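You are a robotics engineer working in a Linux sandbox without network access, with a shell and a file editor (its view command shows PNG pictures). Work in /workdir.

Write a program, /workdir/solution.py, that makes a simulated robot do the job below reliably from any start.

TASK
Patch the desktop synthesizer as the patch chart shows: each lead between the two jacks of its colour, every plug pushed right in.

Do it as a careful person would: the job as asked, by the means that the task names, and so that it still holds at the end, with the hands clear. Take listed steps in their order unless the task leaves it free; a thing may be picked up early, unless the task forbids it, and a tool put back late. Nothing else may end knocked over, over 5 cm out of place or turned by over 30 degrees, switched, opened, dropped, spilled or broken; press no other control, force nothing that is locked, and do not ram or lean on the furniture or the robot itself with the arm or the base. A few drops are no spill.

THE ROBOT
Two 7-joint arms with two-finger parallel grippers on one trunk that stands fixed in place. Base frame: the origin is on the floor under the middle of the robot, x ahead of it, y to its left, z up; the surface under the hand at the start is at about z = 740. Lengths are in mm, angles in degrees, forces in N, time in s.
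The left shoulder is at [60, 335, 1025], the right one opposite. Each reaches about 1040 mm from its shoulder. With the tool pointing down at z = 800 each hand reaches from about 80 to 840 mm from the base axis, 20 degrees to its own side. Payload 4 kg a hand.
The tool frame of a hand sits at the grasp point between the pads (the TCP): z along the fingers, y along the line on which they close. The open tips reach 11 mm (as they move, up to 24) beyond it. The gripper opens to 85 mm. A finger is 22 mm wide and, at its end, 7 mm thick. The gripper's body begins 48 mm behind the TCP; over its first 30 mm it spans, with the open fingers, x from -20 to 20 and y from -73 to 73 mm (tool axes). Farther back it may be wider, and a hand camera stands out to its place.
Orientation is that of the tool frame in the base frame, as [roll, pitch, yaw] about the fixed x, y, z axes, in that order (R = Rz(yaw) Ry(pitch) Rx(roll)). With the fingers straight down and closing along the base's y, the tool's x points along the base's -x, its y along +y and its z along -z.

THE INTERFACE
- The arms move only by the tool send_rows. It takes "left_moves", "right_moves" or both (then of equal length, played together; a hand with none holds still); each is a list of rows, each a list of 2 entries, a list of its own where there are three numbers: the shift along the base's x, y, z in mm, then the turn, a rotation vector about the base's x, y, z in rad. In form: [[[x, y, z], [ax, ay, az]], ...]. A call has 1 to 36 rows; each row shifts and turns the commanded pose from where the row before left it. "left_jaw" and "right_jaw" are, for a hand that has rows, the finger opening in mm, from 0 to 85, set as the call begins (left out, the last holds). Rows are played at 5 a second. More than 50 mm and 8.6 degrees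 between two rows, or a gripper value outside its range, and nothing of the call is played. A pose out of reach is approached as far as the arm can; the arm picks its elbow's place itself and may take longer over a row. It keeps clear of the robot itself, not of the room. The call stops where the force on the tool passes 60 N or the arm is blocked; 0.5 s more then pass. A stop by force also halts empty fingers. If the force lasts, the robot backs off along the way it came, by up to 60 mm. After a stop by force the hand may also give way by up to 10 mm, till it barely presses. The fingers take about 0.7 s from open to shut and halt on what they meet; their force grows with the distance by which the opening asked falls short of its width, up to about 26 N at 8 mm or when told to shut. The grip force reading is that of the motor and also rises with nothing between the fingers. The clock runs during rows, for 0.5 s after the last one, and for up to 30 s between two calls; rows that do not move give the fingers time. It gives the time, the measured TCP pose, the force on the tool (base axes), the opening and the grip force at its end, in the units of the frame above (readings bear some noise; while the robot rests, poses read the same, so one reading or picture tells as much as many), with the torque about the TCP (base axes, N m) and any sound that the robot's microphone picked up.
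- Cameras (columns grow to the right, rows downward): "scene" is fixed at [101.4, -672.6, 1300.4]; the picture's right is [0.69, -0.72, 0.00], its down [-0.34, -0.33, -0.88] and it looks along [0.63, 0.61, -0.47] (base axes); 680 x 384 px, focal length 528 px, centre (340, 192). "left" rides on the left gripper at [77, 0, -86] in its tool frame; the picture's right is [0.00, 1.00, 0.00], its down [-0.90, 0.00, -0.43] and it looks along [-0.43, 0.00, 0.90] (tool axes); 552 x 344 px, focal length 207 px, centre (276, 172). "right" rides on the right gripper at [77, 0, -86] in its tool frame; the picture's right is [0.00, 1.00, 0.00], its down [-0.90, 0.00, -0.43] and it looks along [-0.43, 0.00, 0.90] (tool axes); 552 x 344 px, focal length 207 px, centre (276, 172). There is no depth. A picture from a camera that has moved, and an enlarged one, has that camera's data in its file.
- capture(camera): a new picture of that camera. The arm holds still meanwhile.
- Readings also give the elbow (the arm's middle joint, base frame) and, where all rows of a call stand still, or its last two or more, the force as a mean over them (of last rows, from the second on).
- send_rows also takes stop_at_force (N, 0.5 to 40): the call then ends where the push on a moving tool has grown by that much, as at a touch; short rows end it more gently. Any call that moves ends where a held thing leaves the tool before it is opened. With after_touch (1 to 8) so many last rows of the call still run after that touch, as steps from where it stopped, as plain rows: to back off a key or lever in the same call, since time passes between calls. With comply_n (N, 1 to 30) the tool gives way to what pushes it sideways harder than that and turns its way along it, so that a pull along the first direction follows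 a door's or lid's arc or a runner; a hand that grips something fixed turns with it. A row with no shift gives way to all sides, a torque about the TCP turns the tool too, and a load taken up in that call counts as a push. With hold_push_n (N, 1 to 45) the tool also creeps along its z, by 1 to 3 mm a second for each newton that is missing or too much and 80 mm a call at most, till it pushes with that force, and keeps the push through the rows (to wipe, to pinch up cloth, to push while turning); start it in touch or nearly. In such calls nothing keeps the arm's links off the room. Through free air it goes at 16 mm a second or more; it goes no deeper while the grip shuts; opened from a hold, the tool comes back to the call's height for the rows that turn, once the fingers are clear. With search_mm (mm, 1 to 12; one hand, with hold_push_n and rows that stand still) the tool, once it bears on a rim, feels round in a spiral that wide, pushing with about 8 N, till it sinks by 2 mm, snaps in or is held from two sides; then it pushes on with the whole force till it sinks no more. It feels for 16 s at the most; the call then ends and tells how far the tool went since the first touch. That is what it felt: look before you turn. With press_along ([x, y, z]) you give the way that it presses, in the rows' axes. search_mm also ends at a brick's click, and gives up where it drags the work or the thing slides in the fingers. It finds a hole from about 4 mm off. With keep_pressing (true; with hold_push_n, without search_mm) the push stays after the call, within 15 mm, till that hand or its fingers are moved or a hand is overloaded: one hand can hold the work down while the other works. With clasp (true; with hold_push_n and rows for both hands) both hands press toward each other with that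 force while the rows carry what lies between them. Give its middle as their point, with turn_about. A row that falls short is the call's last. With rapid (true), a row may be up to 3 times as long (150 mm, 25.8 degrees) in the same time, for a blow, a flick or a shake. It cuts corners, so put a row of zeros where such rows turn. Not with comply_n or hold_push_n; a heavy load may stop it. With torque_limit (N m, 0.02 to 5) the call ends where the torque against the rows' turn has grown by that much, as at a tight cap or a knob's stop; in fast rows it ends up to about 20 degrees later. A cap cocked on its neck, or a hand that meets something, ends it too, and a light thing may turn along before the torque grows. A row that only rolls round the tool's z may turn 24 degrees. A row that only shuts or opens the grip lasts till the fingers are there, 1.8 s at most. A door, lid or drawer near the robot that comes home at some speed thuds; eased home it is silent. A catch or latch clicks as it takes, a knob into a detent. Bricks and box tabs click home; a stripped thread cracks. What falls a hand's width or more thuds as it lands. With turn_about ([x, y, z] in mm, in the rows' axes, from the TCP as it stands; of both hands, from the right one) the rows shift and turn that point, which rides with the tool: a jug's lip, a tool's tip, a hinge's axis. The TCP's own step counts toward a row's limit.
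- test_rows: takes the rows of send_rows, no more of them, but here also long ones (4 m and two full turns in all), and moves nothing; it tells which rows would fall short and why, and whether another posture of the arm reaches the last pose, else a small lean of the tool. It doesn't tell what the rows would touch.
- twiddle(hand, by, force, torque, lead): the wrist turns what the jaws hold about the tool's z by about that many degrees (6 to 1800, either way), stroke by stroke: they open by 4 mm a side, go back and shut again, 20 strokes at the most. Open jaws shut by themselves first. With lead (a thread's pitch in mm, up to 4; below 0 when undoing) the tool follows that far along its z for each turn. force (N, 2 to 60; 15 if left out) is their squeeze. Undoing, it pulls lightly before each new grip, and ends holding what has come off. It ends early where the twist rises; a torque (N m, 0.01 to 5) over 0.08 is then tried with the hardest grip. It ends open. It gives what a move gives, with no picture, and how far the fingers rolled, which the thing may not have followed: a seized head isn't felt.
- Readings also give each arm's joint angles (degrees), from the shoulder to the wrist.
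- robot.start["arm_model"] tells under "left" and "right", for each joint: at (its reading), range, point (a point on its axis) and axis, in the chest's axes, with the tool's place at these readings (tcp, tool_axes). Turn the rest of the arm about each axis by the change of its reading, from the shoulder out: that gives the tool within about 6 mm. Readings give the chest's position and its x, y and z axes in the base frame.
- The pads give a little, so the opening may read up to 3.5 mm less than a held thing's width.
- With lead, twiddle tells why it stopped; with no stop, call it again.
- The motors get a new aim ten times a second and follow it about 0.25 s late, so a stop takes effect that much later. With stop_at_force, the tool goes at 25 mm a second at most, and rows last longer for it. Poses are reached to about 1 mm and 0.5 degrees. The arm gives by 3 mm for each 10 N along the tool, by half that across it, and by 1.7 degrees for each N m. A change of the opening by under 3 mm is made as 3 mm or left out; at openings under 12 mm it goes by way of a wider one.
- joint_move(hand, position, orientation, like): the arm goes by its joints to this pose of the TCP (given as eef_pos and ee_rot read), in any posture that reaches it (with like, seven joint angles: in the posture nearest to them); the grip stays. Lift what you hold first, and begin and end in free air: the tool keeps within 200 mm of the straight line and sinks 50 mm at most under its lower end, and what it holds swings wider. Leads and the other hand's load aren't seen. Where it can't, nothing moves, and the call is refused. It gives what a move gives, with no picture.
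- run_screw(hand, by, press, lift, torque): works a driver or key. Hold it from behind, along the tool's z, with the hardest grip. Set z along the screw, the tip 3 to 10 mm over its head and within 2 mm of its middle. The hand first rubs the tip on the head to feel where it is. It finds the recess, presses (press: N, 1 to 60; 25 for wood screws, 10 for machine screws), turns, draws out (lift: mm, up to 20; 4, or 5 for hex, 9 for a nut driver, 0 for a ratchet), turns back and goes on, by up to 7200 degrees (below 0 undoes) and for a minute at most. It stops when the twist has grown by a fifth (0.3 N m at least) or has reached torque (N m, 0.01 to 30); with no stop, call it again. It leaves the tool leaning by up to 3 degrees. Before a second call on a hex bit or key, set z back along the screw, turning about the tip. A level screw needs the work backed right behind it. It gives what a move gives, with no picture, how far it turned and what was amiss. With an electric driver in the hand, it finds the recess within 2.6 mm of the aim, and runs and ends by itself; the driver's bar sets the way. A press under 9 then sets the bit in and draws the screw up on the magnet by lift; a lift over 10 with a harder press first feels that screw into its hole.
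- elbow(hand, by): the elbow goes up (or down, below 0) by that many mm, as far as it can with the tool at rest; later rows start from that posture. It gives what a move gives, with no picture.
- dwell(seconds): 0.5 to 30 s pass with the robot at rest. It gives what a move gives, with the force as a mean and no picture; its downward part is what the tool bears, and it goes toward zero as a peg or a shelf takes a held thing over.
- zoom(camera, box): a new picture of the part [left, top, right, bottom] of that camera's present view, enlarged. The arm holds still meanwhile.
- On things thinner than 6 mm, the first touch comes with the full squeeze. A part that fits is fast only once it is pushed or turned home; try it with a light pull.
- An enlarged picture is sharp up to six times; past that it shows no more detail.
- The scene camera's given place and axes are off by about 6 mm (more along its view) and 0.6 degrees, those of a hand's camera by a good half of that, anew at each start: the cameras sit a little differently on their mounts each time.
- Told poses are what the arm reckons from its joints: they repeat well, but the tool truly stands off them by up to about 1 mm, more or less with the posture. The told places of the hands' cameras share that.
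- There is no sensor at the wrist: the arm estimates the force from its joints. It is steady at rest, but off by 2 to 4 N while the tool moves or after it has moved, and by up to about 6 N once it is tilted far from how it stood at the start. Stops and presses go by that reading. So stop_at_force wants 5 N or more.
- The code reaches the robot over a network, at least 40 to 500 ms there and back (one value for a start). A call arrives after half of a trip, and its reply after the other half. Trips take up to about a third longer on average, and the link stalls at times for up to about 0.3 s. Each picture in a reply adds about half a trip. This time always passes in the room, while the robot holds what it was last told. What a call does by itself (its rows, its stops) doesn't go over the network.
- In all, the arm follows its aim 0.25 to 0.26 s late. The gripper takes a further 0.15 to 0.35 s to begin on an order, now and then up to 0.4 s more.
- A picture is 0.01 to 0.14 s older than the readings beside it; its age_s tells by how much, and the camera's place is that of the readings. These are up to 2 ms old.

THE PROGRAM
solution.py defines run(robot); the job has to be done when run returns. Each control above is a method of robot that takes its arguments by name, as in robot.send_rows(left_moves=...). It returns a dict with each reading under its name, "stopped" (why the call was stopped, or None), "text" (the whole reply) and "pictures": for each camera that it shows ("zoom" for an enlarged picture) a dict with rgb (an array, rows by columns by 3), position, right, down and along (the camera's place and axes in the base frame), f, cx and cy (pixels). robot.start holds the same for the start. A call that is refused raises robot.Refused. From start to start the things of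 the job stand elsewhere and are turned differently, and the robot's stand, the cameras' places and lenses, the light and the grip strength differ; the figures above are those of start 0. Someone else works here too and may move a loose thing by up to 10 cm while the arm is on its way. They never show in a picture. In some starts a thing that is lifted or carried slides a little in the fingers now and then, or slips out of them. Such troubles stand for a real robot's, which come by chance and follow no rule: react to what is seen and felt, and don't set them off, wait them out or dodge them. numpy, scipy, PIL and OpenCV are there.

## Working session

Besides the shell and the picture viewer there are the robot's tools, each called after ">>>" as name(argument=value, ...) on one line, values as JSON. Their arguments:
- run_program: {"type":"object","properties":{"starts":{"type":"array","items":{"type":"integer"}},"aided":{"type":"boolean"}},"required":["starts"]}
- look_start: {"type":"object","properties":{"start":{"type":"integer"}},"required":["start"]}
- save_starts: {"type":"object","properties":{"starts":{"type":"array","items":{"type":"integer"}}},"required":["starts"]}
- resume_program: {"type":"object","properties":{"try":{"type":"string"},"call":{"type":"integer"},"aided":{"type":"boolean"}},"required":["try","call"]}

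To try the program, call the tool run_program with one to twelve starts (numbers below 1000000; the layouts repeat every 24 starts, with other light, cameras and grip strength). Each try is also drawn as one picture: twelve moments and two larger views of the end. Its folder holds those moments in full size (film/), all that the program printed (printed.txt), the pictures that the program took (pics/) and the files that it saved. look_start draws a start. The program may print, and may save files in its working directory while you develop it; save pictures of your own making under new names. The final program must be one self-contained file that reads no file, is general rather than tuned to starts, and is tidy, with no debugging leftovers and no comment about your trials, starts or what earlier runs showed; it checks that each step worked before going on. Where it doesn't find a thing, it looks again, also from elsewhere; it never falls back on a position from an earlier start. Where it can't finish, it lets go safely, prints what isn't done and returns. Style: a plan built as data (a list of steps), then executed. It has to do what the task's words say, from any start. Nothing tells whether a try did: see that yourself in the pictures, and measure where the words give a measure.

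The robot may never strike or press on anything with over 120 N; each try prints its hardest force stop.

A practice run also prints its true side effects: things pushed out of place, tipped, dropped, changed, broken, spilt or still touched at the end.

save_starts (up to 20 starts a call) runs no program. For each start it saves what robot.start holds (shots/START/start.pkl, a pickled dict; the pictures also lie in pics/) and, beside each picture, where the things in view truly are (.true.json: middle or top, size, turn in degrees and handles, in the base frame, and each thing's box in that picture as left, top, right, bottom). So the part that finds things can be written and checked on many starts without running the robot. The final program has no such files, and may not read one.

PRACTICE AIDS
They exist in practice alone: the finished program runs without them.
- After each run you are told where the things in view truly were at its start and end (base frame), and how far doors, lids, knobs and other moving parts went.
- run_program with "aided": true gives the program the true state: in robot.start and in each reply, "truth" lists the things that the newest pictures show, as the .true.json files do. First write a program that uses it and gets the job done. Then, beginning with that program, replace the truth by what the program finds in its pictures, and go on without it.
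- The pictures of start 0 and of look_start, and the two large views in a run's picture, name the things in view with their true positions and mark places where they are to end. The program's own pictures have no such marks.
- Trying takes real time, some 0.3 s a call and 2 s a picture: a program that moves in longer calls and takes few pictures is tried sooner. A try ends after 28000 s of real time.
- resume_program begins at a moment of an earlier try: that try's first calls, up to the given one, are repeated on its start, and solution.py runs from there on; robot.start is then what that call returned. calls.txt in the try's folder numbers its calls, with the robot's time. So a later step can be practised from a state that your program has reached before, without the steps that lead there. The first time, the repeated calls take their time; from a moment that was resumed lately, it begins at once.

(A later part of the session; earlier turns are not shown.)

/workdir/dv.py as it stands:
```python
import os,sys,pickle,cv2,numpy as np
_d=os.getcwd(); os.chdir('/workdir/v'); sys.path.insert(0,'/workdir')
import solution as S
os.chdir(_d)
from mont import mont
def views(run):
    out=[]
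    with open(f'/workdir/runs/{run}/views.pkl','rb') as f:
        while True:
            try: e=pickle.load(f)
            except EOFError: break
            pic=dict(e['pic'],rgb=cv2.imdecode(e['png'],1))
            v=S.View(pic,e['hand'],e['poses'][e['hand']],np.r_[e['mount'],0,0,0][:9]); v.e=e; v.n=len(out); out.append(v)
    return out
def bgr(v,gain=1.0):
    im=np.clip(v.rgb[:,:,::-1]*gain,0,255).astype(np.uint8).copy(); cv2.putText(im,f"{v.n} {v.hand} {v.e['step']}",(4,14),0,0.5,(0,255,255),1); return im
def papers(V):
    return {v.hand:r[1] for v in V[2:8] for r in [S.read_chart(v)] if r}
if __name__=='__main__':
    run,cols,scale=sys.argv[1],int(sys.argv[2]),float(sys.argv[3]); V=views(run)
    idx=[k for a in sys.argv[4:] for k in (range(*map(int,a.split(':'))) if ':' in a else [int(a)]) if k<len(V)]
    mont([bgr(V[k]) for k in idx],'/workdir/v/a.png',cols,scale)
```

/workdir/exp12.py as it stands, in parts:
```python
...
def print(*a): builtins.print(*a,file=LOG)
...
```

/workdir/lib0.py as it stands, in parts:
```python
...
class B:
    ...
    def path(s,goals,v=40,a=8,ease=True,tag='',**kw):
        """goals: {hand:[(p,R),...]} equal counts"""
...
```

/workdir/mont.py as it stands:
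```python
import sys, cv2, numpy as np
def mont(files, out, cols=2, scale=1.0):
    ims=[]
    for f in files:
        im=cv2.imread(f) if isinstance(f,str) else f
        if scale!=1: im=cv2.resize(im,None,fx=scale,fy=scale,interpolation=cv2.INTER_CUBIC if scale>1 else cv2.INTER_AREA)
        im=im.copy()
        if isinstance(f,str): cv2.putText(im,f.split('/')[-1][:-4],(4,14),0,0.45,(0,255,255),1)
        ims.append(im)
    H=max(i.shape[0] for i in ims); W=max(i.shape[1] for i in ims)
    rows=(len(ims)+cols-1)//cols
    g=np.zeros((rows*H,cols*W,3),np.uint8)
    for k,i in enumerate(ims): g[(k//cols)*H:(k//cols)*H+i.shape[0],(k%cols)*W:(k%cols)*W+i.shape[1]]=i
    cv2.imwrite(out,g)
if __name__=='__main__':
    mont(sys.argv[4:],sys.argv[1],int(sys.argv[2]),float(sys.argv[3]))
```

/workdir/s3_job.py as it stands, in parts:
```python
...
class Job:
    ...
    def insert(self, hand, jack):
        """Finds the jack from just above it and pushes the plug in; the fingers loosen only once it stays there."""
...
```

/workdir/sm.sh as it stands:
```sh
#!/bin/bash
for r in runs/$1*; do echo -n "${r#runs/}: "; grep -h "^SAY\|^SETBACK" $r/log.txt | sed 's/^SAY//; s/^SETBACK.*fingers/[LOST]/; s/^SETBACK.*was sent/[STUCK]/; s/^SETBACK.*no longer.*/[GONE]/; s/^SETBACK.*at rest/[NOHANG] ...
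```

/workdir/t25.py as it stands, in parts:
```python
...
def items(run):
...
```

>>> run_program(starts=[96,97,98,99,100,101,102,103,105,106], aided=true)

```text
start 96: the program ran to its end; ended at 796 s after 446 calls; force stops 0; side effects: none; picture: runs/029_start96/film.png
truly, at the start (base frame, mm): red synth lead middle [660.0, -328.0, 756.0]; red patch plug middle [640.0, -220.0, 760.0], turned -178.0 degrees; red patch plug middle [678.0, -220.0, 760.0], turned 0.0 degrees; blue synth lead middle [730.0, 365.0, 756.0]; blue patch plug middle [712.0, 256.0, 760.0], turned 178.0 degrees; blue patch plug middle [750.0, 257.0, 760.0], turned 2.0 degrees; yellow synth lead middle [812.0, -327.0, 756.0]; yellow patch plug middle [792.0, -219.0, 760.0], turned -178.0 degrees; yellow patch plug middle [830.0, -219.0, 760.0], turned 0.0 degrees; green synth lead middle [578.0, 363.0, 756.0]; green patch plug middle [560.0, 255.0, 760.0], turned 178.0 degrees; green patch plug middle [598.0, 255.0, 760.0], turned 3.0 degrees; orange synth lead middle [806.0, 365.0, 756.0]; orange patch plug middle [788.0, 257.0, 760.0], turned 179.0 degrees; orange patch plug middle [826.0, 257.0, 760.0], turned 3.0 degrees; purple synth lead middle [736.0, -328.0, 756.0]
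truly, at the end (base frame, mm): red synth lead middle [688.0, 24.0, 833.0]; red patch plug middle [683.0, -35.0, 809.0], turned 15.0 degrees; red patch plug middle [634.0, 105.0, 809.0], turned -180.0 degrees; blue synth lead middle [667.0, -87.0, 834.0]; blue patch plug middle [636.0, -35.0, 809.0], turned -175.0 degrees; blue patch plug middle [684.0, -105.0, 809.0], turned 178.0 degrees; yellow synth lead middle [699.0, 93.0, 829.0]; yellow patch plug middle [682.0, 106.0, 810.0], turned -3.0 degrees; yellow patch plug middle [634.0, 140.0, 809.0], turned -175.0 degrees; green synth lead middle [701.0, 128.0, 852.0]; green patch plug middle [634.0, 175.0, 809.0], turned 0.0 degrees; green patch plug middle [683.0, 35.0, 809.0], turned 178.0 degrees; orange synth lead middle [706.0, 4.0, 830.0]; orange patch plug middle [634.0, 35.0, 809.0], turned -19.0 degrees; orange patch plug middle [684.0, -69.0, 809.0], turned 179.0 degrees; purple synth lead middle [688.0, -74.0, 824.0]
Setback: the blue plug did not go into its jack
All leads are patched.

start 97: the program ran to its end; ended at 787 s after 348 calls; force stops 0; side effects: none; picture: runs/029_start97/film.png
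truly, at the start (base frame, mm): red synth lead middle [657.0, -328.0, 756.0]; red patch plug middle [638.0, -220.0, 760.0], turned -179.0 degrees; red patch plug middle [676.0, -220.0, 760.0], turned -1.0 degrees; blue synth lead middle [733.0, 365.0, 756.0]; blue patch plug middle [714.0, 257.0, 760.0], turned 178.0 degrees; blue patch plug middle [752.0, 257.0, 760.0], turned 1.0 degrees; yellow synth lead middle [809.0, -328.0, 756.0]; yellow patch plug middle [790.0, -220.0, 760.0], turned -179.0 degrees; yellow patch plug middle [828.0, -220.0, 760.0], turned -1.0 degrees; green synth lead middle [581.0, 365.0, 756.0]; green patch plug middle [562.0, 257.0, 760.0], turned 177.0 degrees; green patch plug middle [600.0, 257.0, 760.0], turned 2.0 degrees; orange synth lead middle [809.0, 365.0, 756.0]; orange patch plug middle [790.0, 257.0, 760.0], turned 178.0 degrees; orange patch plug middle [828.0, 257.0, 760.0], turned 2.0 degrees; purple synth lead middle [733.0, -328.0, 756.0]
truly, at the end (base frame, mm): red synth lead middle [690.0, 30.0, 834.0]; red patch plug middle [683.0, -34.0, 809.0], turned 3.0 degrees; red patch plug middle [635.0, 106.0, 809.0], turned -177.0 degrees; blue synth lead middle [702.0, -41.0, 841.0]; blue patch plug middle [635.0, -34.0, 809.0], turned -19.0 degrees; blue patch plug middle [683.0, -104.0, 809.0], turned 176.0 degrees; yellow synth lead middle [703.0, 98.0, 832.0]; yellow patch plug middle [683.0, 106.0, 809.0], turned 16.0 degrees; yellow patch plug middle [635.0, 141.0, 809.0], turned -179.0 degrees; green synth lead middle [703.0, 126.0, 850.0]; green patch plug middle [635.0, 176.0, 809.0], turned -22.0 degrees; green patch plug middle [683.0, 36.0, 809.0], turned 177.0 degrees; orange synth lead middle [697.0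, 8.0, 830.0]; orange patch plug middle [635.0, 36.0, 809.0], turned -24.0 degrees; orange patch plug middle [683.0, -69.0, 809.0], turned -141.0 degrees; purple synth lead middle [692.0, -74.0, 831.0]
All leads are patched.

start 98: the program ran to its end; ended at 931 s after 496 calls; force stops 0; side effects: patch green a on the floor; patch green b on the floor; patch pink a on the floor; patch pink b on the floor; picture: runs/029_start98/film.png
truly, at the start (base frame, mm): red synth lead middle [651.0, -215.0, 756.0]; red patch plug middle [635.0, -106.0, 760.0], turned 180.0 degrees; red patch plug middle [673.0, -107.0, 760.0], turned -2.0 degrees; blue synth lead middle [748.0, 475.0, 756.0]; blue patch plug middle [726.0, 368.0, 760.0], turned 176.0 degrees; blue patch plug middle [764.0, 367.0, 760.0], turned 0.0 degrees; yellow synth lead middle [803.0, -219.0, 756.0]; yellow patch plug middle [787.0, -110.0, 760.0], turned 180.0 degrees; green synth lead middle [596.0, 480.0, 756.0]; green patch plug middle [574.0, 372.0, 760.0], turned 176.0 degrees; green patch plug middle [612.0, 371.0, 760.0], turned 1.0 degrees; orange synth lead middle [824.0, 473.0, 756.0]; orange patch plug middle [802.0, 365.0, 760.0], turned 177.0 degrees; orange patch plug middle [840.0, 364.0, 760.0], turned 0.0 degrees; purple synth lead middle [727.0, -217.0, 756.0]; purple patch plug middle [711.0, -108.0, 760.0], turned 180.0 degrees
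truly, at the end (base frame, mm): red synth lead middle [697.0, 142.0, 839.0]; red patch plug middle [686.0, 78.0, 809.0], turned 20.0 degrees; red patch plug middle [642.0, 220.0, 809.0], turned 164.0 degrees; blue synth lead middle [858.0, 594.0, 745.0]; blue patch plug middle [669.0, 589.0, 746.0], turned -86.0 degrees; blue patch plug middle [1038.0, 651.0, 746.0], turned -74.0 degrees; yellow synth lead middle [710.0, 214.0, 836.0]; yellow patch plug middle [690.0, 218.0, 809.0], turned 41.0 degrees; yellow patch plug middle [643.0, 255.0, 809.0], turned 165.0 degrees; green synth lead middle [-185.0, 239.0, 4.0]; green patch plug middle [-144.0, 412.0, 6.0], turned -24.0 degrees; green patch plug middle [-294.0, 102.0, 6.0], turned 135.0 degrees; orange synth lead middle [703.0, 120.0, 845.0]; orange patch plug middle [640.0, 150.0, 809.0], turned -40.0 degrees; orange patch plug middle [685.0, 43.0, 809.0], turned -141.0 degrees; purple synth lead middle [695.0, 36.0, 831.0]
Setback: the blue plug is no longer where it was seen
Setback: the pink plug is no longer where it was seen
Setback: the green plug is no longer where it was seen
Setback: the green lead was not found
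Setback: the green lead was not found
Setback: the green lead was not found
Setback: the green lead was not found
Setback: the green lead was not found
Setback: a hand did not get where it was sent
Setback: a hand did not get where it was sent
Setback: a hand did not get where it was sent
Setback: a hand did not get where it was sent
Setback: a hand did not get where it was sent
Setback: the pink lead was not found
Setback: the pink lead was not found
Setback: the pink lead was not found
Setback: the pink lead was not found
Setback: the pink lead was not found
Not done: green, blue, pink

start 99: the program ran to its end; ended at 686 s after 361 calls; force stops 0; side effects: none; picture: runs/029_start99/film.png
truly, at the start (base frame, mm): red synth lead middle [644.0, -259.0, 756.0]; red patch plug middle [626.0, -150.0, 760.0], turned -179.0 degrees; red patch plug middle [664.0, -150.0, 760.0], turned -1.0 degrees; blue synth lead middle [724.0, 434.0, 756.0]; blue patch plug middle [705.0, 325.0, 760.0], turned 177.0 degrees; blue patch plug middle [742.0, 325.0, 760.0], turned 1.0 degrees; yellow synth lead middle [796.0, -259.0, 756.0]; yellow patch plug middle [778.0, -151.0, 760.0], turned -179.0 degrees; yellow patch plug middle [816.0, -151.0, 760.0], turned -1.0 degrees; green synth lead middle [572.0, 434.0, 756.0]; green patch plug middle [553.0, 326.0, 760.0], turned 177.0 degrees; green patch plug middle [590.0, 326.0, 760.0], turned 2.0 degrees; orange synth lead middle [800.0, 433.0, 756.0]; orange patch plug middle [781.0, 325.0, 760.0], turned 178.0 degrees; orange patch plug middle [818.0, 325.0, 760.0], turned 2.0 degrees; purple synth lead middle [720.0, -259.0, 756.0]
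truly, at the end (base frame, mm): red synth lead middle [680.0, 98.0, 832.0]; red patch plug middle [672.0, 35.0, 809.0], turned 18.0 degrees; red patch plug middle [624.0, 175.0, 809.0], turned -177.0 degrees; blue synth lead middle [692.0, 28.0, 846.0]; blue patch plug middle [624.0, 35.0, 809.0], turned -18.0 degrees; blue patch plug middle [672.0, -35.0, 809.0], turned 177.0 degrees; yellow synth lead middle [686.0, 163.0, 824.0]; yellow patch plug middle [673.0, 175.0, 810.0], turned 0.0 degrees; yellow patch plug middle [625.0, 210.0, 809.0], turned 175.0 degrees; green synth lead middle [691.0, 195.0, 845.0]; green patch plug middle [625.0, 245.0, 809.0], turned -17.0 degrees; green patch plug middle [673.0, 105.0, 809.0], turned 177.0 degrees; orange synth lead middle [698.0, 73.0, 834.0]; orange patch plug middle [624.0, 105.0, 809.0], turned -19.0 degrees; orange patch plug middle [672.0, 0.0, 809.0], turned 151.0 degrees; purple synth lead middle [682.0, -7.0, 830.0]
All leads are patched.

start 100: the program ran to its end; ended at 888 s after 439 calls; force stops 0; side effects: none; picture: runs/029_start100/film.png
truly, at the start (base frame, mm): red synth lead middle [654.0, -218.0, 756.0]; red patch plug middle [636.0, -109.0, 760.0], turned -179.0 degrees; red patch plug middle [674.0, -110.0, 760.0], turned -1.0 degrees; blue synth lead middle [737.0, 474.0, 756.0]; blue patch plug middle [717.0, 366.0, 760.0], turned 177.0 degrees; blue patch plug middle [755.0, 366.0, 760.0], turned 1.0 degrees; yellow synth lead middle [806.0, -219.0, 756.0]; yellow patch plug middle [788.0, -111.0, 760.0], turned -179.0 degrees; yellow patch plug middle [826.0, -111.0, 760.0], turned -1.0 degrees; green synth lead middle [585.0, 476.0, 756.0]; green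 patch plug middle [565.0, 368.0, 760.0], turned 177.0 degrees; green patch plug middle [603.0, 367.0, 760.0], turned 2.0 degrees; orange synth lead middle [813.0, 473.0, 756.0]; orange patch plug middle [793.0, 365.0, 760.0], turned 178.0 degrees; orange patch plug middle [831.0, 365.0, 760.0], turned 1.0 degrees; purple synth lead middle [730.0, -218.0, 756.0]
truly, at the end (base frame, mm): red synth lead middle [688.0, 141.0, 835.0]; red patch plug middle [683.0, 76.0, 809.0], turned 21.0 degrees; red patch plug middle [636.0, 216.0, 809.0], turned 170.0 degrees; blue synth lead middle [700.0, 71.0, 841.0]; blue patch plug middle [635.0, 76.0, 809.0], turned -17.0 degrees; blue patch plug middle [682.0, 6.0, 809.0], turned 178.0 degrees; yellow synth lead middle [699.0, 206.0, 828.0]; yellow patch plug middle [684.0, 216.0, 809.0], turned 18.0 degrees; yellow patch plug middle [636.0, 251.0, 809.0], turned 177.0 degrees; green synth lead middle [701.0, 235.0, 844.0]; green patch plug middle [637.0, 286.0, 809.0], turned -24.0 degrees; green patch plug middle [684.0, 146.0, 809.0], turned 178.0 degrees; orange synth lead middle [648.0, 64.0, 836.0]; orange patch plug middle [635.0, 147.0, 809.0], turned -129.0 degrees; orange patch plug middle [682.0, 41.0, 809.0], turned -137.0 degrees; purple synth lead middle [694.0, 33.0, 830.0]
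Setback: the orange plug did not go into its jack
All leads are patched.

start 101: the program ran to its end; ended at 735 s after 370 calls; force stops 0; side effects: none; picture: runs/029_start101/film.png
truly, at the start (base frame, mm): red synth lead middle [649.0, -310.0, 756.0]; red patch plug middle [629.0, -202.0, 760.0], turned -179.0 degrees; red patch plug middle [667.0, -202.0, 760.0], turned -1.0 degrees; blue synth lead middle [724.0, 383.0, 756.0]; blue patch plug middle [705.0, 275.0, 760.0], turned 178.0 degrees; blue patch plug middle [743.0, 275.0, 760.0], turned 1.0 degrees; yellow synth lead middle [801.0, -310.0, 756.0]; yellow patch plug middle [781.0, -202.0, 760.0], turned -179.0 degrees; yellow patch plug middle [819.0, -201.0, 760.0], turned -1.0 degrees; green synth lead middle [572.0, 383.0, 756.0]; green patch plug middle [553.0, 274.0, 760.0], turned 177.0 degrees; green patch plug middle [591.0, 274.0, 760.0], turned 2.0 degrees; orange synth lead middle [800.0, 383.0, 756.0]; orange patch plug middle [781.0, 275.0, 760.0], turned 178.0 degrees; orange patch plug middle [819.0, 275.0, 760.0], turned 2.0 degrees; purple synth lead middle [725.0, -310.0, 756.0]
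truly, at the end (base frame, mm): red synth lead middle [675.0, 43.0, 832.0]; red patch plug middle [674.0, -16.0, 809.0], turned 22.0 degrees; red patch plug middle [626.0, 124.0, 809.0], turned 165.0 degrees; blue synth lead middle [691.0, -21.0, 841.0]; blue patch plug middle [626.0, -16.0, 809.0], turned -20.0 degrees; blue patch plug middle [674.0, -86.0, 809.0], turned -165.0 degrees; yellow synth lead middle [688.0, 114.0, 824.0]; yellow patch plug middle [674.0, 124.0, 809.0], turned 16.0 degrees; yellow patch plug middle [626.0, 159.0, 809.0], turned -179.0 degrees; green synth lead middle [692.0, 143.0, 845.0]; green patch plug middle [626.0, 194.0, 809.0], turned -21.0 degrees; green patch plug middle [674.0, 54.0, 809.0], turned 178.0 degrees; orange synth lead middle [688.0, 24.0, 834.0]; orange patch plug middle [626.0, 54.0, 809.0], turned -24.0 degrees; orange patch plug middle [674.0, -51.0, 809.0], turned -147.0 degrees; purple synth lead middle [685.0, -57.0, 828.0]
All leads are patched.

start 102: the program ran to its end; ended at 867 s after 466 calls; force stops 0; side effects: patch green a on the floor; patch green b on the floor; patch orange a on the floor; patch orange b on the floor; patch pink a on the floor; patch pink b on the floor; picture: runs/029_start102/film.png
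truly, at the start (base frame, mm): red synth lead middle [661.0, -271.0, 756.0]; red patch plug middle [641.0, -163.0, 760.0], turned -178.0 degrees; red patch plug middle [679.0, -163.0, 760.0], turned 0.0 degrees; blue synth lead middle [731.0, 422.0, 756.0]; blue patch plug middle [713.0, 313.0, 760.0], turned 178.0 degrees; blue patch plug middle [751.0, 314.0, 760.0], turned 2.0 degrees; yellow synth lead middle [813.0, -270.0, 756.0]; yellow patch plug middle [793.0, -162.0, 760.0], turned -178.0 degrees; yellow patch plug middle [831.0, -162.0, 760.0], turned 0.0 degrees; green synth lead middle [579.0, 421.0, 756.0]; green patch plug middle [561.0, 312.0, 760.0], turned 178.0 degrees; green patch plug middle [599.0, 312.0, 760.0], turned 3.0 degrees; orange synth lead middle [807.0, 422.0, 756.0]; orange patch plug middle [789.0, 314.0, 760.0], turned 179.0 degrees; orange patch plug middle [827.0, 314.0, 760.0], turned 3.0 degrees; purple synth lead middle [737.0, -271.0, 756.0]
truly, at the end (base frame, mm): red synth lead middle [696.0, 86.0, 840.0]; red patch plug middle [685.0, 23.0, 809.0], turned 18.0 degrees; red patch plug middle [636.0, 162.0, 809.0], turned -176.0 degrees; blue synth lead middle [762.0, 533.0, 745.0]; blue patch plug middle [569.0, 525.0, 746.0], turned -80.0 degrees; blue patch plug middle [955.0, 546.0, 746.0], turned -95.0 degrees; yellow synth lead middle [701.0, 152.0, 829.0]; yellow patch plug middle [683.0, 163.0, 809.0], turned 29.0 degrees; yellow patch plug middle [635.0, 197.0, 809.0], turned -177.0 degrees; green synth lead middle [462.0, 614.0, 2.0]; green patch plug middle [615.0, 506.0, 6.0], turned 54.0 degrees; green patch plug middle [347.0, 761.0, 6.0], turned 40.0 degrees; orange synth lead middle [410.0, 378.0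, 2.0]; orange patch plug middle [488.0, 467.0, 6.0], turned 157.0 degrees; orange patch plug middle [396.0, 491.0, 6.0], turned 159.0 degrees; purple synth lead middle [695.0, -18.0, 829.0]
Setback: the orange plug is no longer where it was seen
Setback: the blue plug is no longer where it was seen
Setback: the pink plug is no longer where it was seen
Setback: the green plug is no longer where it was seen
Setback: the green lead was not found
Setback: the green lead was not found
Setback: the green lead was not found
Setback: the green lead was not found
Setback: the green lead was not found
Setback: the orange plug is no longer where it was seen
Setback: the orange plug is no longer where it was seen
Setback: the orange plug is no longer where it was seen
Setback: the orange plug is no longer where it was seen
Setback: the orange plug is no longer where it was seen
Setback: the blue lead was not found
Setback: the blue lead was not found
Setback: the blue lead was not found
Setback: the blue lead was not found
Setback: the blue lead was not found
Setback: the pink lead was not found
Setback: the pink lead was not found
Setback: the pink lead was not found
Setback: the pink lead was not found
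Setback: the pink lead was not found
Not done: green, orange, blue, pink

start 103: the program ran to its end; ended at 673 s after 358 calls; force stops 0; side effects: none; picture: runs/029_start103/film.png
truly, at the start (base frame, mm): red synth lead middle [667.0, -307.0, 756.0]; red patch plug middle [647.0, -199.0, 760.0], turned -178.0 degrees; red patch plug middle [685.0, -199.0, 760.0], turned 0.0 degrees; blue synth lead middle [736.0, 386.0, 756.0]; blue patch plug middle [718.0, 278.0, 760.0], turned 178.0 degrees; blue patch plug middle [756.0, 278.0, 760.0], turned 2.0 degrees; yellow synth lead middle [819.0, -305.0, 756.0]; yellow patch plug middle [799.0, -197.0, 760.0], turned -178.0 degrees; yellow patch plug middle [837.0, -197.0, 760.0], turned 0.0 degrees; green synth lead middle [584.0, 385.0, 756.0]; green patch plug middle [566.0, 276.0, 760.0], turned 178.0 degrees; green patch plug middle [604.0, 277.0, 760.0], turned 3.0 degrees; orange synth lead middle [812.0, 387.0, 756.0]; orange patch plug middle [794.0, 279.0, 760.0], turned 179.0 degrees; orange patch plug middle [832.0, 279.0, 760.0], turned 3.0 degrees; purple synth lead middle [743.0, -306.0, 756.0]
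truly, at the end (base frame, mm): red synth lead middle [697.0, 50.0, 830.0]; red patch plug middle [690.0, -13.0, 809.0], turned 21.0 degrees; red patch plug middle [640.0, 126.0, 809.0], turned -178.0 degrees; blue synth lead middle [707.0, -18.0, 842.0]; blue patch plug middle [642.0, -14.0, 809.0], turned -18.0 degrees; blue patch plug middle [690.0, -83.0, 809.0], turned -166.0 degrees; yellow synth lead middle [708.0, 119.0, 831.0]; yellow patch plug middle [688.0, 127.0, 809.0], turned 23.0 degrees; yellow patch plug middle [640.0, 161.0, 809.0], turned -176.0 degrees; green synth lead middle [708.0, 147.0, 848.0]; green patch plug middle [640.0, 196.0, 809.0], turned -17.0 degrees; green patch plug middle [689.0, 57.0, 809.0], turned 179.0 degrees; orange synth lead middle [708.0, 30.0, 832.0]; orange patch plug middle [641.0, 56.0, 809.0], turned -13.0 degrees; orange patch plug middle [690.0, -48.0, 809.0], turned 179.0 degrees; purple synth lead middle [697.0, -62.0, 830.0]
All leads are patched.

start 105: the program ran to its end; ended at 666 s after 368 calls; force stops 0; side effects: none; picture: runs/029_start105/film.png
truly, at the start (base frame, mm): red synth lead middle [663.0, -301.0, 756.0]; red patch plug middle [644.0, -193.0, 760.0], turned -179.0 degrees; red patch plug middle [681.0, -193.0, 760.0], turned -1.0 degrees; blue synth lead middle [738.0, 392.0, 756.0]; blue patch plug middle [719.0, 283.0, 760.0], turned 179.0 degrees; blue patch plug middle [757.0, 283.0, 760.0], turned 1.0 degrees; yellow synth lead middle [815.0, -301.0, 756.0]; yellow patch plug middle [796.0, -193.0, 760.0], turned -179.0 degrees; yellow patch plug middle [833.0, -192.0, 760.0], turned -1.0 degrees; green synth lead middle [586.0, 392.0, 756.0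]; green patch plug middle [567.0, 283.0, 760.0], turned 179.0 degrees; green patch plug middle [605.0, 283.0, 760.0], turned 1.0 degrees; orange synth lead middle [814.0, 392.0, 756.0]; orange patch plug middle [795.0, 284.0, 760.0], turned 179.0 degrees; orange patch plug middle [833.0, 284.0, 760.0], turned 1.0 degrees; purple synth lead middle [739.0, -301.0, 756.0]
truly, at the end (base frame, mm): red synth lead middle [698.0, 55.0, 833.0]; red patch plug middle [688.0, -7.0, 809.0], turned 19.0 degrees; red patch plug middle [640.0, 133.0, 809.0], turned -176.0 degrees; blue synth lead middle [708.0, -14.0, 841.0]; blue patch plug middle [640.0, -7.0, 809.0], turned -18.0 degrees; blue patch plug middle [688.0, -77.0, 809.0], turned 178.0 degrees; yellow synth lead middle [708.0, 125.0, 831.0]; yellow patch plug middle [688.0, 133.0, 809.0], turned 13.0 degrees; yellow patch plug middle [640.0, 168.0, 809.0], turned -168.0 degrees; green synth lead middle [706.0, 153.0, 850.0]; green patch plug middle [640.0, 203.0, 809.0], turned -17.0 degrees; green patch plug middle [688.0, 63.0, 809.0], turned -170.0 degrees; orange synth lead middle [706.0, 34.0, 832.0]; orange patch plug middle [640.0, 63.0, 809.0], turned -23.0 degrees; orange patch plug middle [688.0, -42.0, 809.0], turned -172.0 degrees; purple synth lead middle [700.0, -52.0, 830.0]
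All leads are patched.

start 106: the program ran to its end; ended at 832 s after 370 calls; force stops 0; side effects: none; picture: runs/029_start106/film.png
truly, at the start (base frame, mm): red synth lead middle [658.0, -226.0, 756.0]; red patch plug middle [638.0, -118.0, 760.0], turned -178.0 degrees; red patch plug middle [676.0, -118.0, 760.0], turned 0.0 degrees; blue synth lead middle [727.0, 467.0, 756.0]; blue patch plug middle [709.0, 358.0, 760.0], turned 178.0 degrees; blue patch plug middle [747.0, 359.0, 760.0], turned 2.0 degrees; yellow synth lead middle [810.0, -225.0, 756.0]; yellow patch plug middle [790.0, -117.0, 760.0], turned -178.0 degrees; yellow patch plug middle [828.0, -116.0, 760.0], turned 0.0 degrees; green synth lead middle [575.0, 465.0, 756.0]; green patch plug middle [557.0, 357.0, 760.0], turned 178.0 degrees; green patch plug middle [595.0, 357.0, 760.0], turned 3.0 degrees; orange synth lead middle [803.0, 468.0, 756.0]; orange patch plug middle [785.0, 359.0, 760.0], turned 179.0 degrees; orange patch plug middle [823.0, 360.0, 760.0], turned 3.0 degrees; purple synth lead middle [734.0, -226.0, 756.0]
truly, at the end (base frame, mm): red synth lead middle [686.0, 132.0, 835.0]; red patch plug middle [681.0, 67.0, 809.0], turned 21.0 degrees; red patch plug middle [631.0, 207.0, 809.0], turned -175.0 degrees; blue synth lead middle [699.0, 60.0, 842.0]; blue patch plug middle [633.0, 67.0, 809.0], turned -17.0 degrees; blue patch plug middle [682.0, -2.0, 809.0], turned -155.0 degrees; yellow synth lead middle [695.0, 199.0, 827.0]; yellow patch plug middle [679.0, 208.0, 809.0], turned 13.0 degrees; yellow patch plug middle [631.0, 242.0, 809.0], turned -175.0 degrees; green synth lead middle [696.0, 227.0, 844.0];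 green patch plug middle [631.0, 277.0, 809.0], turned -24.0 degrees; green patch plug middle [680.0, 137.0, 809.0], turned 179.0 degrees; orange synth lead middle [700.0, 109.0, 837.0]; orange patch plug middle [632.0, 137.0, 809.0], turned -11.0 degrees; orange patch plug middle [681.0, 33.0, 809.0], turned -173.0 degrees; purple synth lead middle [688.0, 19.0, 830.0]
Setback: the hanging white plug was not seen at rest
All leads are patched.
```

```bash
cd /workdir; sed -i 's/its jack\/\[NOHOLE\]/its jack\/[NOHOLE]/' sm.sh; ./sm.sh 029 1500; grep -h SUMMARY runs/029*/log.txt | awk '{print $NF}' | tr '\n' ' '
```

```text
029_start100:  yel 9 pS18 h-0.3 yer 10 pS17 h-0.3 CAUGHT 142 pul 1 s 9 pS18 h-0.8 pur 11 pS19 h-0.4 CAUGHT 142 rel 9 pS16 h-0.2 rer 10 pS9 pS14 pS18 h-0.3 whr 11 pS15 h-0.3 CAUGHT 142 whl 9 pS16 h-0.3 orl -1 s 4 px23 px22 px22 px28 h?(2) AGAIN -18 0 orl 16 px23 px29 px35 px41 h?(2) AGAIN 20 0 orl 16 px24 px30 px36 px42 h?(2) AGAIN -10 -13 orl 16 px21 px28 px34 px40 h?(3) AGAIN -10 13 orl 16 px24 px29 px36 px40 h?(2) [NOHOLE] orl 0 s 8 pS13 pS18 h-0.6 orr 8 px15 pS14 pS18 h-0.2 bll 9 pS15 h-0.7 blr 9 pS19 h-0.7 CAUGHT 147 pir 4 s 13 pS19 h-0.3 pil 0 s 9 px23 px25 pS23 h0.0 grl 9 pS16 h-0.5 grr 6 px12 px16 px17 pS18 h2.6(3) RE px10 px13 px17 px20 h0.0 

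029_start101:  yel 8 pS14 pS20 h0.3 yer 9 px11 px10 pS13 pS17 h0.9(1) RE px8 px12 px15 px19 h-0.2 pul 8 pS13 pS18 h-0.3 pur 11 pS19 h0.0 rel 9 pS13 pS17 h-0.3 rer 9 px12 pS10 pS16 h-0.1 whr 10 pS18 h-0.2 whl 8 pS13 pS18 h0.1 orl 10 pS18 h0.0 CAUGHT 143 orr 9 pS12 pS16 h-0.3 bll 10 pS17 h-0.2 CAUGHT 141 blr 7 pS10 pS16 h0.0 pir 8 pS14 pS19 h0.4 pil 7 px13 px17 pS18 h0.2 CAUGHT 149 grl 11 pS13 pS18 h0.2 grr 8 px14 px17 pS17 h-0.3 

029_start102:  yel 10 pS16 h0.2 yer 10 px18 px21 px21 px23 h3.7(4) h4.7(5) RE px13 pS15 h-0.1 pul 8 pS14 pS20 h-0.3 pur 10 pS15 h-0.7 rel 9 pS16 h-0.4 rer 10 pS15 h-0.6 whr 11 pS20 h-0.1 CAUGHT 142 whl 10 pS15 h-0.3 THUD [GONE] [GONE] THUD [GONE] [GONE] SETBACK the green lead was not found SETBACK the green lead was not found SETBACK the green lead was not found SETBACK the green lead was not found THUD SETBACK the green lead was not found [GONE] [GONE] [GONE] [GONE] [GONE] SETBACK the blue lead was not found SETBACK the blue lead was not found SETBACK the blue lead was not found SETBACK the blue lead was not found SETBACK the blue lead was not found SETBACK the pink lead was not found SETBACK the pink lead was not found SETBACK the pink lead was not found SETBACK the pink lead was not found SETBACK the pink lead was not found 

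029_start103:  yel 2 s 11 pS25 h-0.2 CAUGHT 145 yer 10 pS16 h0.3 CAUGHT 142 pul 9 pS13 pS18 h0.0 pur 11 pS12 pS17 h0.0 rel 0 s 8 px19 px24 pS21 h0.0 rer 11 pS11 pS16 h0.2 whr 3 s 12 px16 px21 pS18 h0.2 whl 9 pS9 pS15 h0.0 orl 2 s 10 pS14 h0.2 orr 8 pS10 pS16 h0.1 bll 10 pS12 pS17 h0.1 blr 9 pS12 pS17 h-0.2 pir 9 pS15 h0.3 pil 3 s 10 pS13 pS17 h0.5 grl 4 s 12 pS17 h0.1 grr 8 pS12 pS15 h0.1 

029_start105:  yel 10 pS17 h-0.1 yer 10 px12 pS11 pS16 h0.1 pul 9 pS13 pS18 h-0.4 pur 3 s 12 pS12 pS16 h-0.5 rel 9 pS12 pS18 h0.3 rer 2 s 10 pS11 pS15 h-0.2 whr 2 s 10 pS10 pS15 h0.2 whl 9 pS10 pS15 h-0.1 orl 8 pS11 pS16 h-0.1 orr 9 pS18 h0.2 CAUGHT 149 bll 8 pS6 pS11 pS16 h-0.4 blr 10 pS12 pS16 h0.1 pir 9 pS12 pS18 h0.1 pil 1 s 9 px22 px26 px31 px34 h6.2 h6.0 RE pS12 pS17 h0.0 grl 11 pS13 pS20 h0.0 grr 6 px12 pS10 pS14 h-0.3 

029_start106:  yel 7 pS16 h-0.5 yer 9 pS15 h-0.4 CAUGHT 142 pul 8 pS16 h-0.2 pur 10 pS13 pS17 h-0.2 rel 7 pS18 h-0.4 rer 8 px9 px13 pS12 pS17 h-0.4 [NOHANG] whr 10 pS18 h-0.1 CAUGHT 143 whl 2 s 11 pS26 h0.1 CAUGHT 148 orl 7 pS18 h-0.3 orr 8 pS10 pS16 h0.0 bll 9 pS18 h-0.4 blr 1 s 10 px18 px20 pS17 h-0.5 pir 8 pS13 pS18 h0.4 pil 8 pS17 h-0.1 grl 9 pS17 h-0.7 grr 8 px13 px15 pS18 h-0.4 

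029_start96:  yel 8 pS10 pS15 h-0.3 yer 10 px14 px15 pS18 h1.5(2) RE px12 px14 px18 px22 h-0.4 pul 10 pS19 h-0.3 CAUGHT 146 pur 11 pS13 pS18 h-0.6 rel 2 s 9 pS9 pS16 h-0.5 rer 7 px12 pS10 pS15 h-0.9 whr 10 pS12 pS17 h-0.7 whl 7 px9 pS6 pS12 pS18 h0.3 orl 8 pS10 pS15 h-0.5 orr 10 pS13 pS18 h-0.9 bll -1 s 3 px19 px22 px24 px27 h?(9) AGAIN -18 0 bll 8 px16 px18 px15 px18 h?(3) AGAIN 20 0 bll 15 px20 px24 px29 px32 h?(5) AGAIN -10 -13 bll 15 px16 px21 px24 px29 h?(6) AGAIN -10 13 bll 15 px18 px23 px28 px31 h?(6) [NOHOLE] bll 1 s 10 pS10 pS14 h-0.6 blr 8 pS13 pS18 h-1.1 pir 10 pS14 pS19 h-0.5 pil 8 px14 px17 px21 px22 h0.2 CAUGHT 154 grl 0 s 11 pS20 h-0.7 grr 9 pS10 pS14 pS18 h-1.1 

029_start97:  yel 6 pS15 h0.1 yer 7 px14 pS13 pS17 h-0.6 pul 0 s 9 pS17 h-0.4 pur 10 pS15 h-0.3 rel 0 s 10 px25 pS20 h-0.3 rer 9 pS14 pS19 h-0.5 whr 10 pS19 h-0.2 whl 9 pS15 h-0.1 orl 10 pS15 h-0.3 orr 1 s 10 pS22 h-0.4 CAUGHT 149 bll 10 pS21 h-0.3 CAUGHT 143 blr 8 pS15 h-0.2 pir 8 pS18 h0.3 pil 0 s 9 pS16 h0.0 grl 10 pS16 h-0.1 grr 7 pS15 h-0.3 

029_start98:  yel 9 pS14 h-0.1 yer 8 px11 px14 px18 px22 h4.6(5) h5.3(6) RE px13 pS12 pS15 h-0.3 pul 9 pS16 h0.1 pur 11 pS12 pS17 h-0.5 rel 9 pS18 h-0.3 rer 10 pS11 pS16 h-0.5 whr 10 pS15 h0.0 CAUGHT 142 whl 8 pS14 pS19 h-0.3 THUD orl 10 pS14 h0.0 THUD orr 7 pS12 pS17 h-0.1 [GONE] [GONE] [GONE] SETBACK the green lead was not found SETBACK the green lead was not found SETBACK the green lead was not found SETBACK the green lead was not found SETBACK the green lead was not found [STUCK] CAUGHT 21 [STUCK] CAUGHT 20 [STUCK] CAUGHT 21 [STUCK] CAUGHT 20 [STUCK] CAUGHT 20 SETBACK the pink lead was not found SETBACK the pink lead was not found SETBACK the pink lead was not found SETBACK the pink lead was not found SETBACK the pink lead was not found 

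029_start99:  yel 8 pS14 h-0.4 yer 9 px12 px15 px15 pS19 h1.7(2) RE px10 px12 px16 px20 h0.9(1) pul 8 pS14 pS19 h-0.9 pur 11 pS22 h-0.2 CAUGHT 143 rel 1 s 8 pS19 h-0.6 rer 10 pS19 h-0.5 CAUGHT 143 whr 10 pS18 h0.0 whl 9 pS16 h-0.2 orl 9 pS16 h-0.2 orr 8 pS13 pS18 h-0.1 bll 12 pS20 h-0.6 blr 9 pS14 pS19 h-0.2 pir 10 pS15 h-0.1 pil 2 s 9 px19 pS21 h0.1 grl 3 s 11 px25 pS21 h-1.0 grr 7 px17 pS14 pS19 h0.0 

1971 1519 2179 1453 1438 1623 1828 1581 2258 1491 
```

View /workdir/runs/029_start102/film.png

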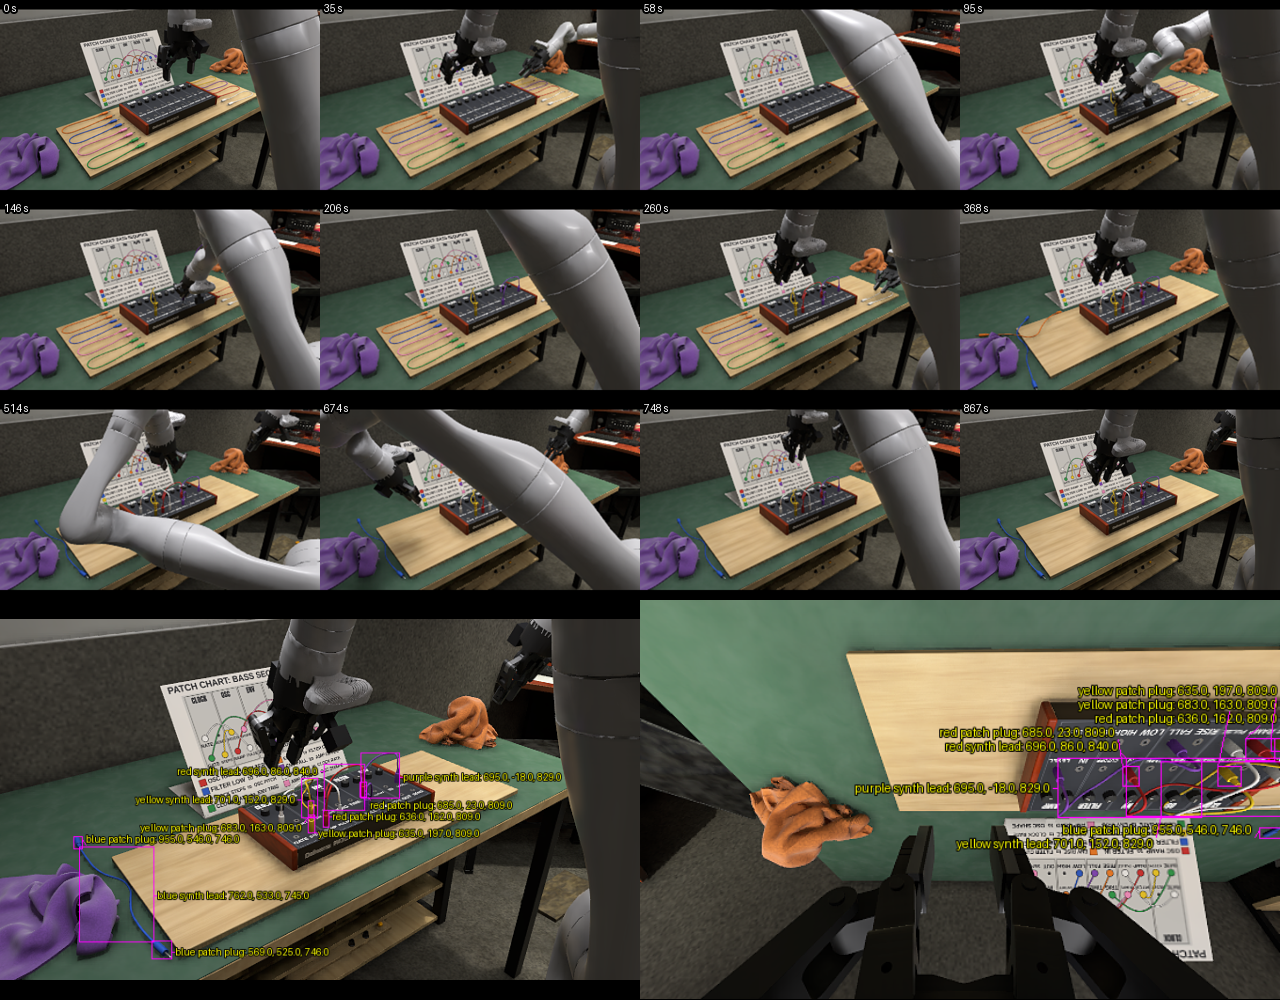

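```bash
cd /workdir && for r in 102 98; do echo == $r; awk '/===== plug_in white 10/{f=1} f{print} /SETBACK/{if(f)exit}' runs/029_start$r/log.txt | grep -v "^call\|^settle\|^follow" | cut -c1-170 | awk 'NR>12' | head -48; done
```

```text
== 102
SAY h-0.3
   t 322.1 l [674.2, 235.6, 834.4] [179.9, 35.2, 159.9] F [1.8, -1.7, 1.2] w 19.5 q [-16, 44, -30, 105, 89, 10, 113]
   t 327.8 l [635.0, 249.6, 955.3] [179.9, 35.2, 159.9] F [1.2, -1.5, 1.0] w 19.5 q [-36, 37, -59, 105, 60, 28, 144]
   !! None ['heard: thud, thud']
SAY THUD
   t 329.6 l [541.0, 314.0, 1020.6] [179.8, 25.1, 179.9] F [1.1, -0.8, 0.1] w 19.5 q [-50, 23, -70, 106, 39, 47, 143]
===== pick orange
   t 335.4 l [772.4, 375.9, 824.8] [-179.6, -55.1, -74.2] F [0.5, -2.3, 2.3] w 29.6 q [-35, 84, -50, 33, -6, 76, 99]
  pic 60 left real 772
pick orange left (False, 35.0) Plug(centre=array([789.63, 315.24, 760.82]), axis=array([ 0.02, -1.  ,  0.  ]), score=0.7626995617942626) []
SETBACK the orange plug is no longer where it was seen
== 98
   t 351.2 l [680.5, 292.7, 833.3] [179.9, 36.1, 160.1] F [-1.8, -1.1, -0.3] w 16.8 q [-36, 55, -54, 104, 95, 24, 123]
  pic 59 left real 682
SAY h-0.3
   t 352.8 l [680.5, 292.7, 833.2] [179.9, 36.1, 160.1] F [-1.8, -1.1, -0.3] w 19.7 q [-36, 55, -54, 104, 95, 24, 123]
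   t 358.6 l [640.8, 306.7, 952.6] [179.8, 36.1, 160.0] F [-2.3, -2.1, -1.9] w 19.7 q [-48, 45, -71, 105, 68, 33, 146]
   t 360.4 l [539.4, 348.1, 1019.1] [-179.8, 25.1, -180.0] F [-1.7, -2.4, -2.1] w 19.7 q [-59, 30, -82, 106, 48, 52, 140]
===== pick orange
   t 366.4 l [778.6, 427.1, 821.2] [179.9, -54.7, -69.5] F [-3.7, -0.1, 0.2] w 29.5 q [-37, 87, -57, 26, 2, 79, 96]
  pic 60 left real 699
pick orange left (False, 35.0) Plug(centre=array([801.27, 367.43, 759.61]), axis=array([-0.01, -1.  ,  0.  ]), score=0.7545100046480085) [Plug(centre=array([801.72, 366.4
   t 369.2 l [794.2, 382.4, 776.7] [-180.0, -55.3, -68.8] F [-5.9, -0.2, -0.1] w 29.5 q [-35, 90, -56, 30, 2, 71, 96]
   t 372.3 l [745.4, 285.5, 1191.8] [179.8, -55.1, -68.5] F [-5.7, -1.2, -1.8] w 11.3 q [-29, 56, -60, 28, -3, 87, 66]
   t 379.4 l [501.0, 238.7, 1221.4] [-179.9, 35.2, 154.9] F [-2.5, -0.9, 0.1] w 10.8 q [-69, 30, -116, 88, 38, 71, 162]
   !! None ['heard: thud, thud']
SAY THUD
===== catch orange
   t 382.0 r [503.1, 146.8, 1054.4] [-180.0, 35.0, -127.9] F [0.6, 0.5, -0.1] w 46.1 q [6, 47, -80, 82, 67, 59, 142]
  pic 61 left real 813
  pic 62 right real 816
hanging orange Plug(centre=array([568.52, 244.33, 931.05]), axis=array([ 0.01, -0.02, -1.  ]), score=0.772481843928496) off [ 0.74 13.33 -1.29]
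  pic 63 left real 833
  pic 64 right real 836
hanging orange Plug(centre=array([568.43, 244.23, 931.49]), axis=array([-0.  , -0.02, -1.  ]), score=0.775692997475465) off [ 0.65 13.23 -0.85]
   t 390.2 r [562.6, 235.1, 954.0] [180.0, 34.9, -127.9] F [0.3, 2.3, 1.4] w 46.1 q [20, 61, -70, 68, 75, 54, 144]
   t 391.7 r [561.3, 235.2, 954.2] [-180.0, 34.8, -127.9] F [-0.4, 2.4, 0.9] w 11.3 q [20, 61, -69, 68, 75, 54, 144]
===== make_ready orange
   t 394.2 l [631.4, 213.1, 1023.3] [179.8, 25.3, 154.7] F [-1.7, -0.6, -1.0] w 10.8 q [-33, 44, -77, 86, 52, 60, 157]
   t 394.2 r [628.3, 52.9, 1026.0] [-179.7, 25.0, -155.0] F [0.1, 2.0, -0.5] w 11.3 q [9, 51, -68, 63, 63, 73, 138]
  pic 65 left real 889
  pic 66 right real 891
===== plug_in orange 4
   t 397.5 l [621.7, 155.6, 853.0] [179.9, 34.9, 160.1] F [-2.7, -2.0, -1.7] w 10.8 q [-16, 46, -48, 111, 100, 28, 96]
   t 397.5 r [674.6, -24.8, 971.4] [179.7, 35.2, -160.1] F [-0.4, 3.4, -0.5] w 11.3 q [-4, 50, -65, 84, 76, 53, 122]
  pic 67 left real 912
   t 401.3 l [623.8, 155.8, 832.7] [179.9, 35.0, 160.2] F [-1.2, -1.0, 0.1] w 10.8 q [-15, 49, -48, 111, 107, 30, 92]
   !! stopped in row 14 (left hand): the force on the tool changed by as much as was asked; the commanded pose now lies on the row's line, as far along as the tool got ["
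SAY  orl 10
   t 403.2 l [622.9, 156.2, 827.3] [179.9, 36.2, 160.0] F [0.1, -2.2, 14.3] w 10.8 q [-16, 50, -49, 113, 113, 31, 87]
   !! None ['heard: snap']
SAY pS14
   t 404.4 l [623.5, 156.1, 827.7] [-179.8, 34.9, 160.2] F [-0.4, -2.1, 0.5] w 10.8 q [-15, 50, -48, 112, 108, 30, 90]
   t 405.7 l [623.5, 156.1, 827.7] [-179.8, 34.9, 160.3] F [-1.2, -1.9, 0.1] w 16.3 q [-15, 50, -48, 112, 108, 30, 90]
  pic 68 left real 977
SAY h0.0
   t 407.3 l [623.5, 156.1, 827.8] [-179.9, 34.9, 160.2] F [-1.2, -1.9, 0.1] w 19.7 q [-15, 50, -48, 112, 108, 30, 90]
   t 413.0 l [585.6, 170.2, 948.4] [-179.9, 34.9, 160.3] F [-2.3, -0.8, -0.9] w 19.7 q [-26, 34, -60, 112, 73, 30, 120]
   t 415.0 l [539.4, 348.5, 1018.1] [-179.9, 24.8, 179.6] F [-1.1, -2.0, -0.4] w 19.7 q [-59, 29, -80, 106, 45, 50, 143]
   !! None ['heard: thud, thud']
```

```bash
cd /workdir && python3 - <<'EOF'
import sys; sys.path.insert(0,'/workdir')
from dv import *
for run in ('029_start102','029_start98','029_start97','029_start100'):
    V=views(run); print(run)
    last={}
    for v in V:
        if v.e['time'] and v.e['time']>520: break
        for t in v.e['truth'] or []:
            if 'plug' in t['name'] and t['name'].split()[0] in ('green','blue','orange','pink'):
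                last.setdefault(t['name'].split()[0],{}).setdefault(round(v.e['time'] or 0),[]).append(tuple(int(c) for c in t['centre']))
    for c,d in last.items():
        s='';prev=None
        for k,p in d.items():
            p=sorted(set(p))
            if p!=prev: s+=f' t{k}:{p}'
            prev=p
        print(' ',c,s[:420])
EOF
```

```text
029_start102
  blue  t0:[(535, 521, 747), (536, 515, 747), (536, 528, 747), (537, 519, 746), (540, 559, 746), (544, 523, 746), (546, 530, 746), (550, 515, 746), (550, 521, 747), (550, 538, 748), (551, 554, 746), (551, 596, 746), (552, 517, 746), (552, 529, 746), (553, 517, 746), (554, 517, 747), (554, 556, 746), (555, 525, 746), (556, 522, 746), (556, 598, 746), (557, 518, 747), (557, 519, 746), (558, 526, 746), (559, 518, 746), (559, 5
  green  t0:[(272, 485, 6), (324, 75, 7), (347, 761, 6), (368, 321, 6), (476, 335, 6), (494, 328, 747), (561, 312, 760), (562, 312, 760), (599, 312, 760), (600, 312, 761), (615, 506, 6), (624, 412, 6), (672, 208, 6)]
  orange  t0:[(396, 491, 6), (454, 552, 700), (455, 536, 671), (456, 537, 666), (456, 554, 704), (464, 561, 722), (464, 562, 724), (467, 541, 435), (468, 547, 437), (476, 560, 496), (476, 561, 498), (480, 508, 743), (480, 564, 506), (484, 492, 745), (484, 565, 515), (485, 567, 516), (487, 568, 521), (487, 569, 520), (487, 570, 525), (487, 572, 525), (488, 467, 6), (556, 532, 746), (557, 545, 746), (609, 518, 746), (612, 518, 
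029_start98
  blue  t0:[(516, 527, 748), (517, 517, 748), (520, 507, 747), (522, 554, 747), (557, 576, 746), (560, 578, 746), (566, 622, 746), (570, 604, 746), (571, 594, 746), (574, 585, 747), (574, 591, 746), (585, 582, 746), (588, 585, 746), (596, 450, 760), (598, 576, 747), (599, 591, 746), (603, 446, 760), (604, 576, 746), (605, 580, 746), (606, 576, 746), (608, 583, 748), (608, 590, 747), (608, 594, 747), (619, 574, 746), (621, 5
  green  t0:[(-363, 404, 7), (-294, 102, 6), (-144, 412, 6), (-66, 485, 10), (-53, 114, 6), (107, 412, 6), (238, 400, 6), (251, 484, 6), (380, 327, 6), (519, 382, 6), (572, 449, 6), (574, 372, 760), (611, 371, 760), (612, 371, 760), (614, 453, 7)]
  orange  t0:[(517, 231, 1203), (569, 244, 928), (635, 55, 998), (638, 149, 834), (640, 149, 809), (640, 150, 809), (644, 207, 1002), (685, 43, 809), (685, 43, 832), (686, -21, 946), (686, -20, 946), (802, 365, 760), (839, 364, 760), (840, 364, 760)]
029_start97
  blue  t0:[(517, 119, 1199), (571, 121, 926), (632, -60, 998), (632, -60, 999), (635, -34, 809), (636, -33, 834), (639, 93, 1003), (683, -104, 809), (684, -203, 945), (684, -105, 833), (684, -104, 809), (713, 256, 760), (714, 257, 760), (715, 257, 760), (752, 257, 760)]
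  green  t0:[(516, 120, 1200), (562, 256, 760), (562, 257, 760), (563, 256, 760), (568, 126, 926), (600, 256, 760), (600, 257, 760), (632, -59, 997), (635, 176, 809), (636, 177, 835), (639, 94, 1002), (639, 94, 1003), (683, 5, 944), (683, 36, 809), (684, 36, 809), (684, 36, 832)]
  orange  t0:[(517, 120, 1200), (567, 135, 926), (632, -59, 997), (634, 36, 809), (635, 36, 809), (635, 37, 835), (638, 93, 1002), (683, -69, 809), (683, -69, 832), (684, -134, 944), (790, 256, 760), (790, 257, 760), (828, 256, 760), (828, 257, 760)]
029_start100
  blue  t0:[(513, 229, 1201), (565, 235, 928), (629, 50, 999), (629, 51, 998), (633, 78, 833), (635, 76, 809), (635, 77, 809), (638, 204, 1002), (681, -94, 946), (681, -94, 947), (681, 5, 833), (682, 6, 809), (717, 366, 760), (754, 366, 760), (755, 366, 760)]
  green  t0:[(514, 231, 1198), (565, 239, 925), (565, 368, 760), (602, 367, 760), (603, 367, 760), (605, 367, 760), (630, 51, 999), (630, 51, 1000), (636, 288, 833), (637, 204, 1002), (637, 205, 1002), (637, 286, 809), (637, 287, 809), (684, 116, 947), (684, 146, 809), (684, 146, 812), (684, 146, 833)]
  orange  t0:[(513, 229, 1200), (515, 28, 1201), (527, 68, 939), (565, 244, 925), (630, 52, 999), (631, 51, 999), (632, 148, 837), (632, 149, 811), (632, 149, 837), (632, 208, 997), (633, 149, 811), (633, 149, 812), (634, 148, 833), (634, 149, 811), (635, 146, 809), (635, 147, 809), (637, 147, 833), (637, 205, 1000), (639, 148, 811), (682, -24, 946), (682, 41, 809), (683, -25, 947), (683, -24, 946), (683, -24, 947), (683, 40,
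```

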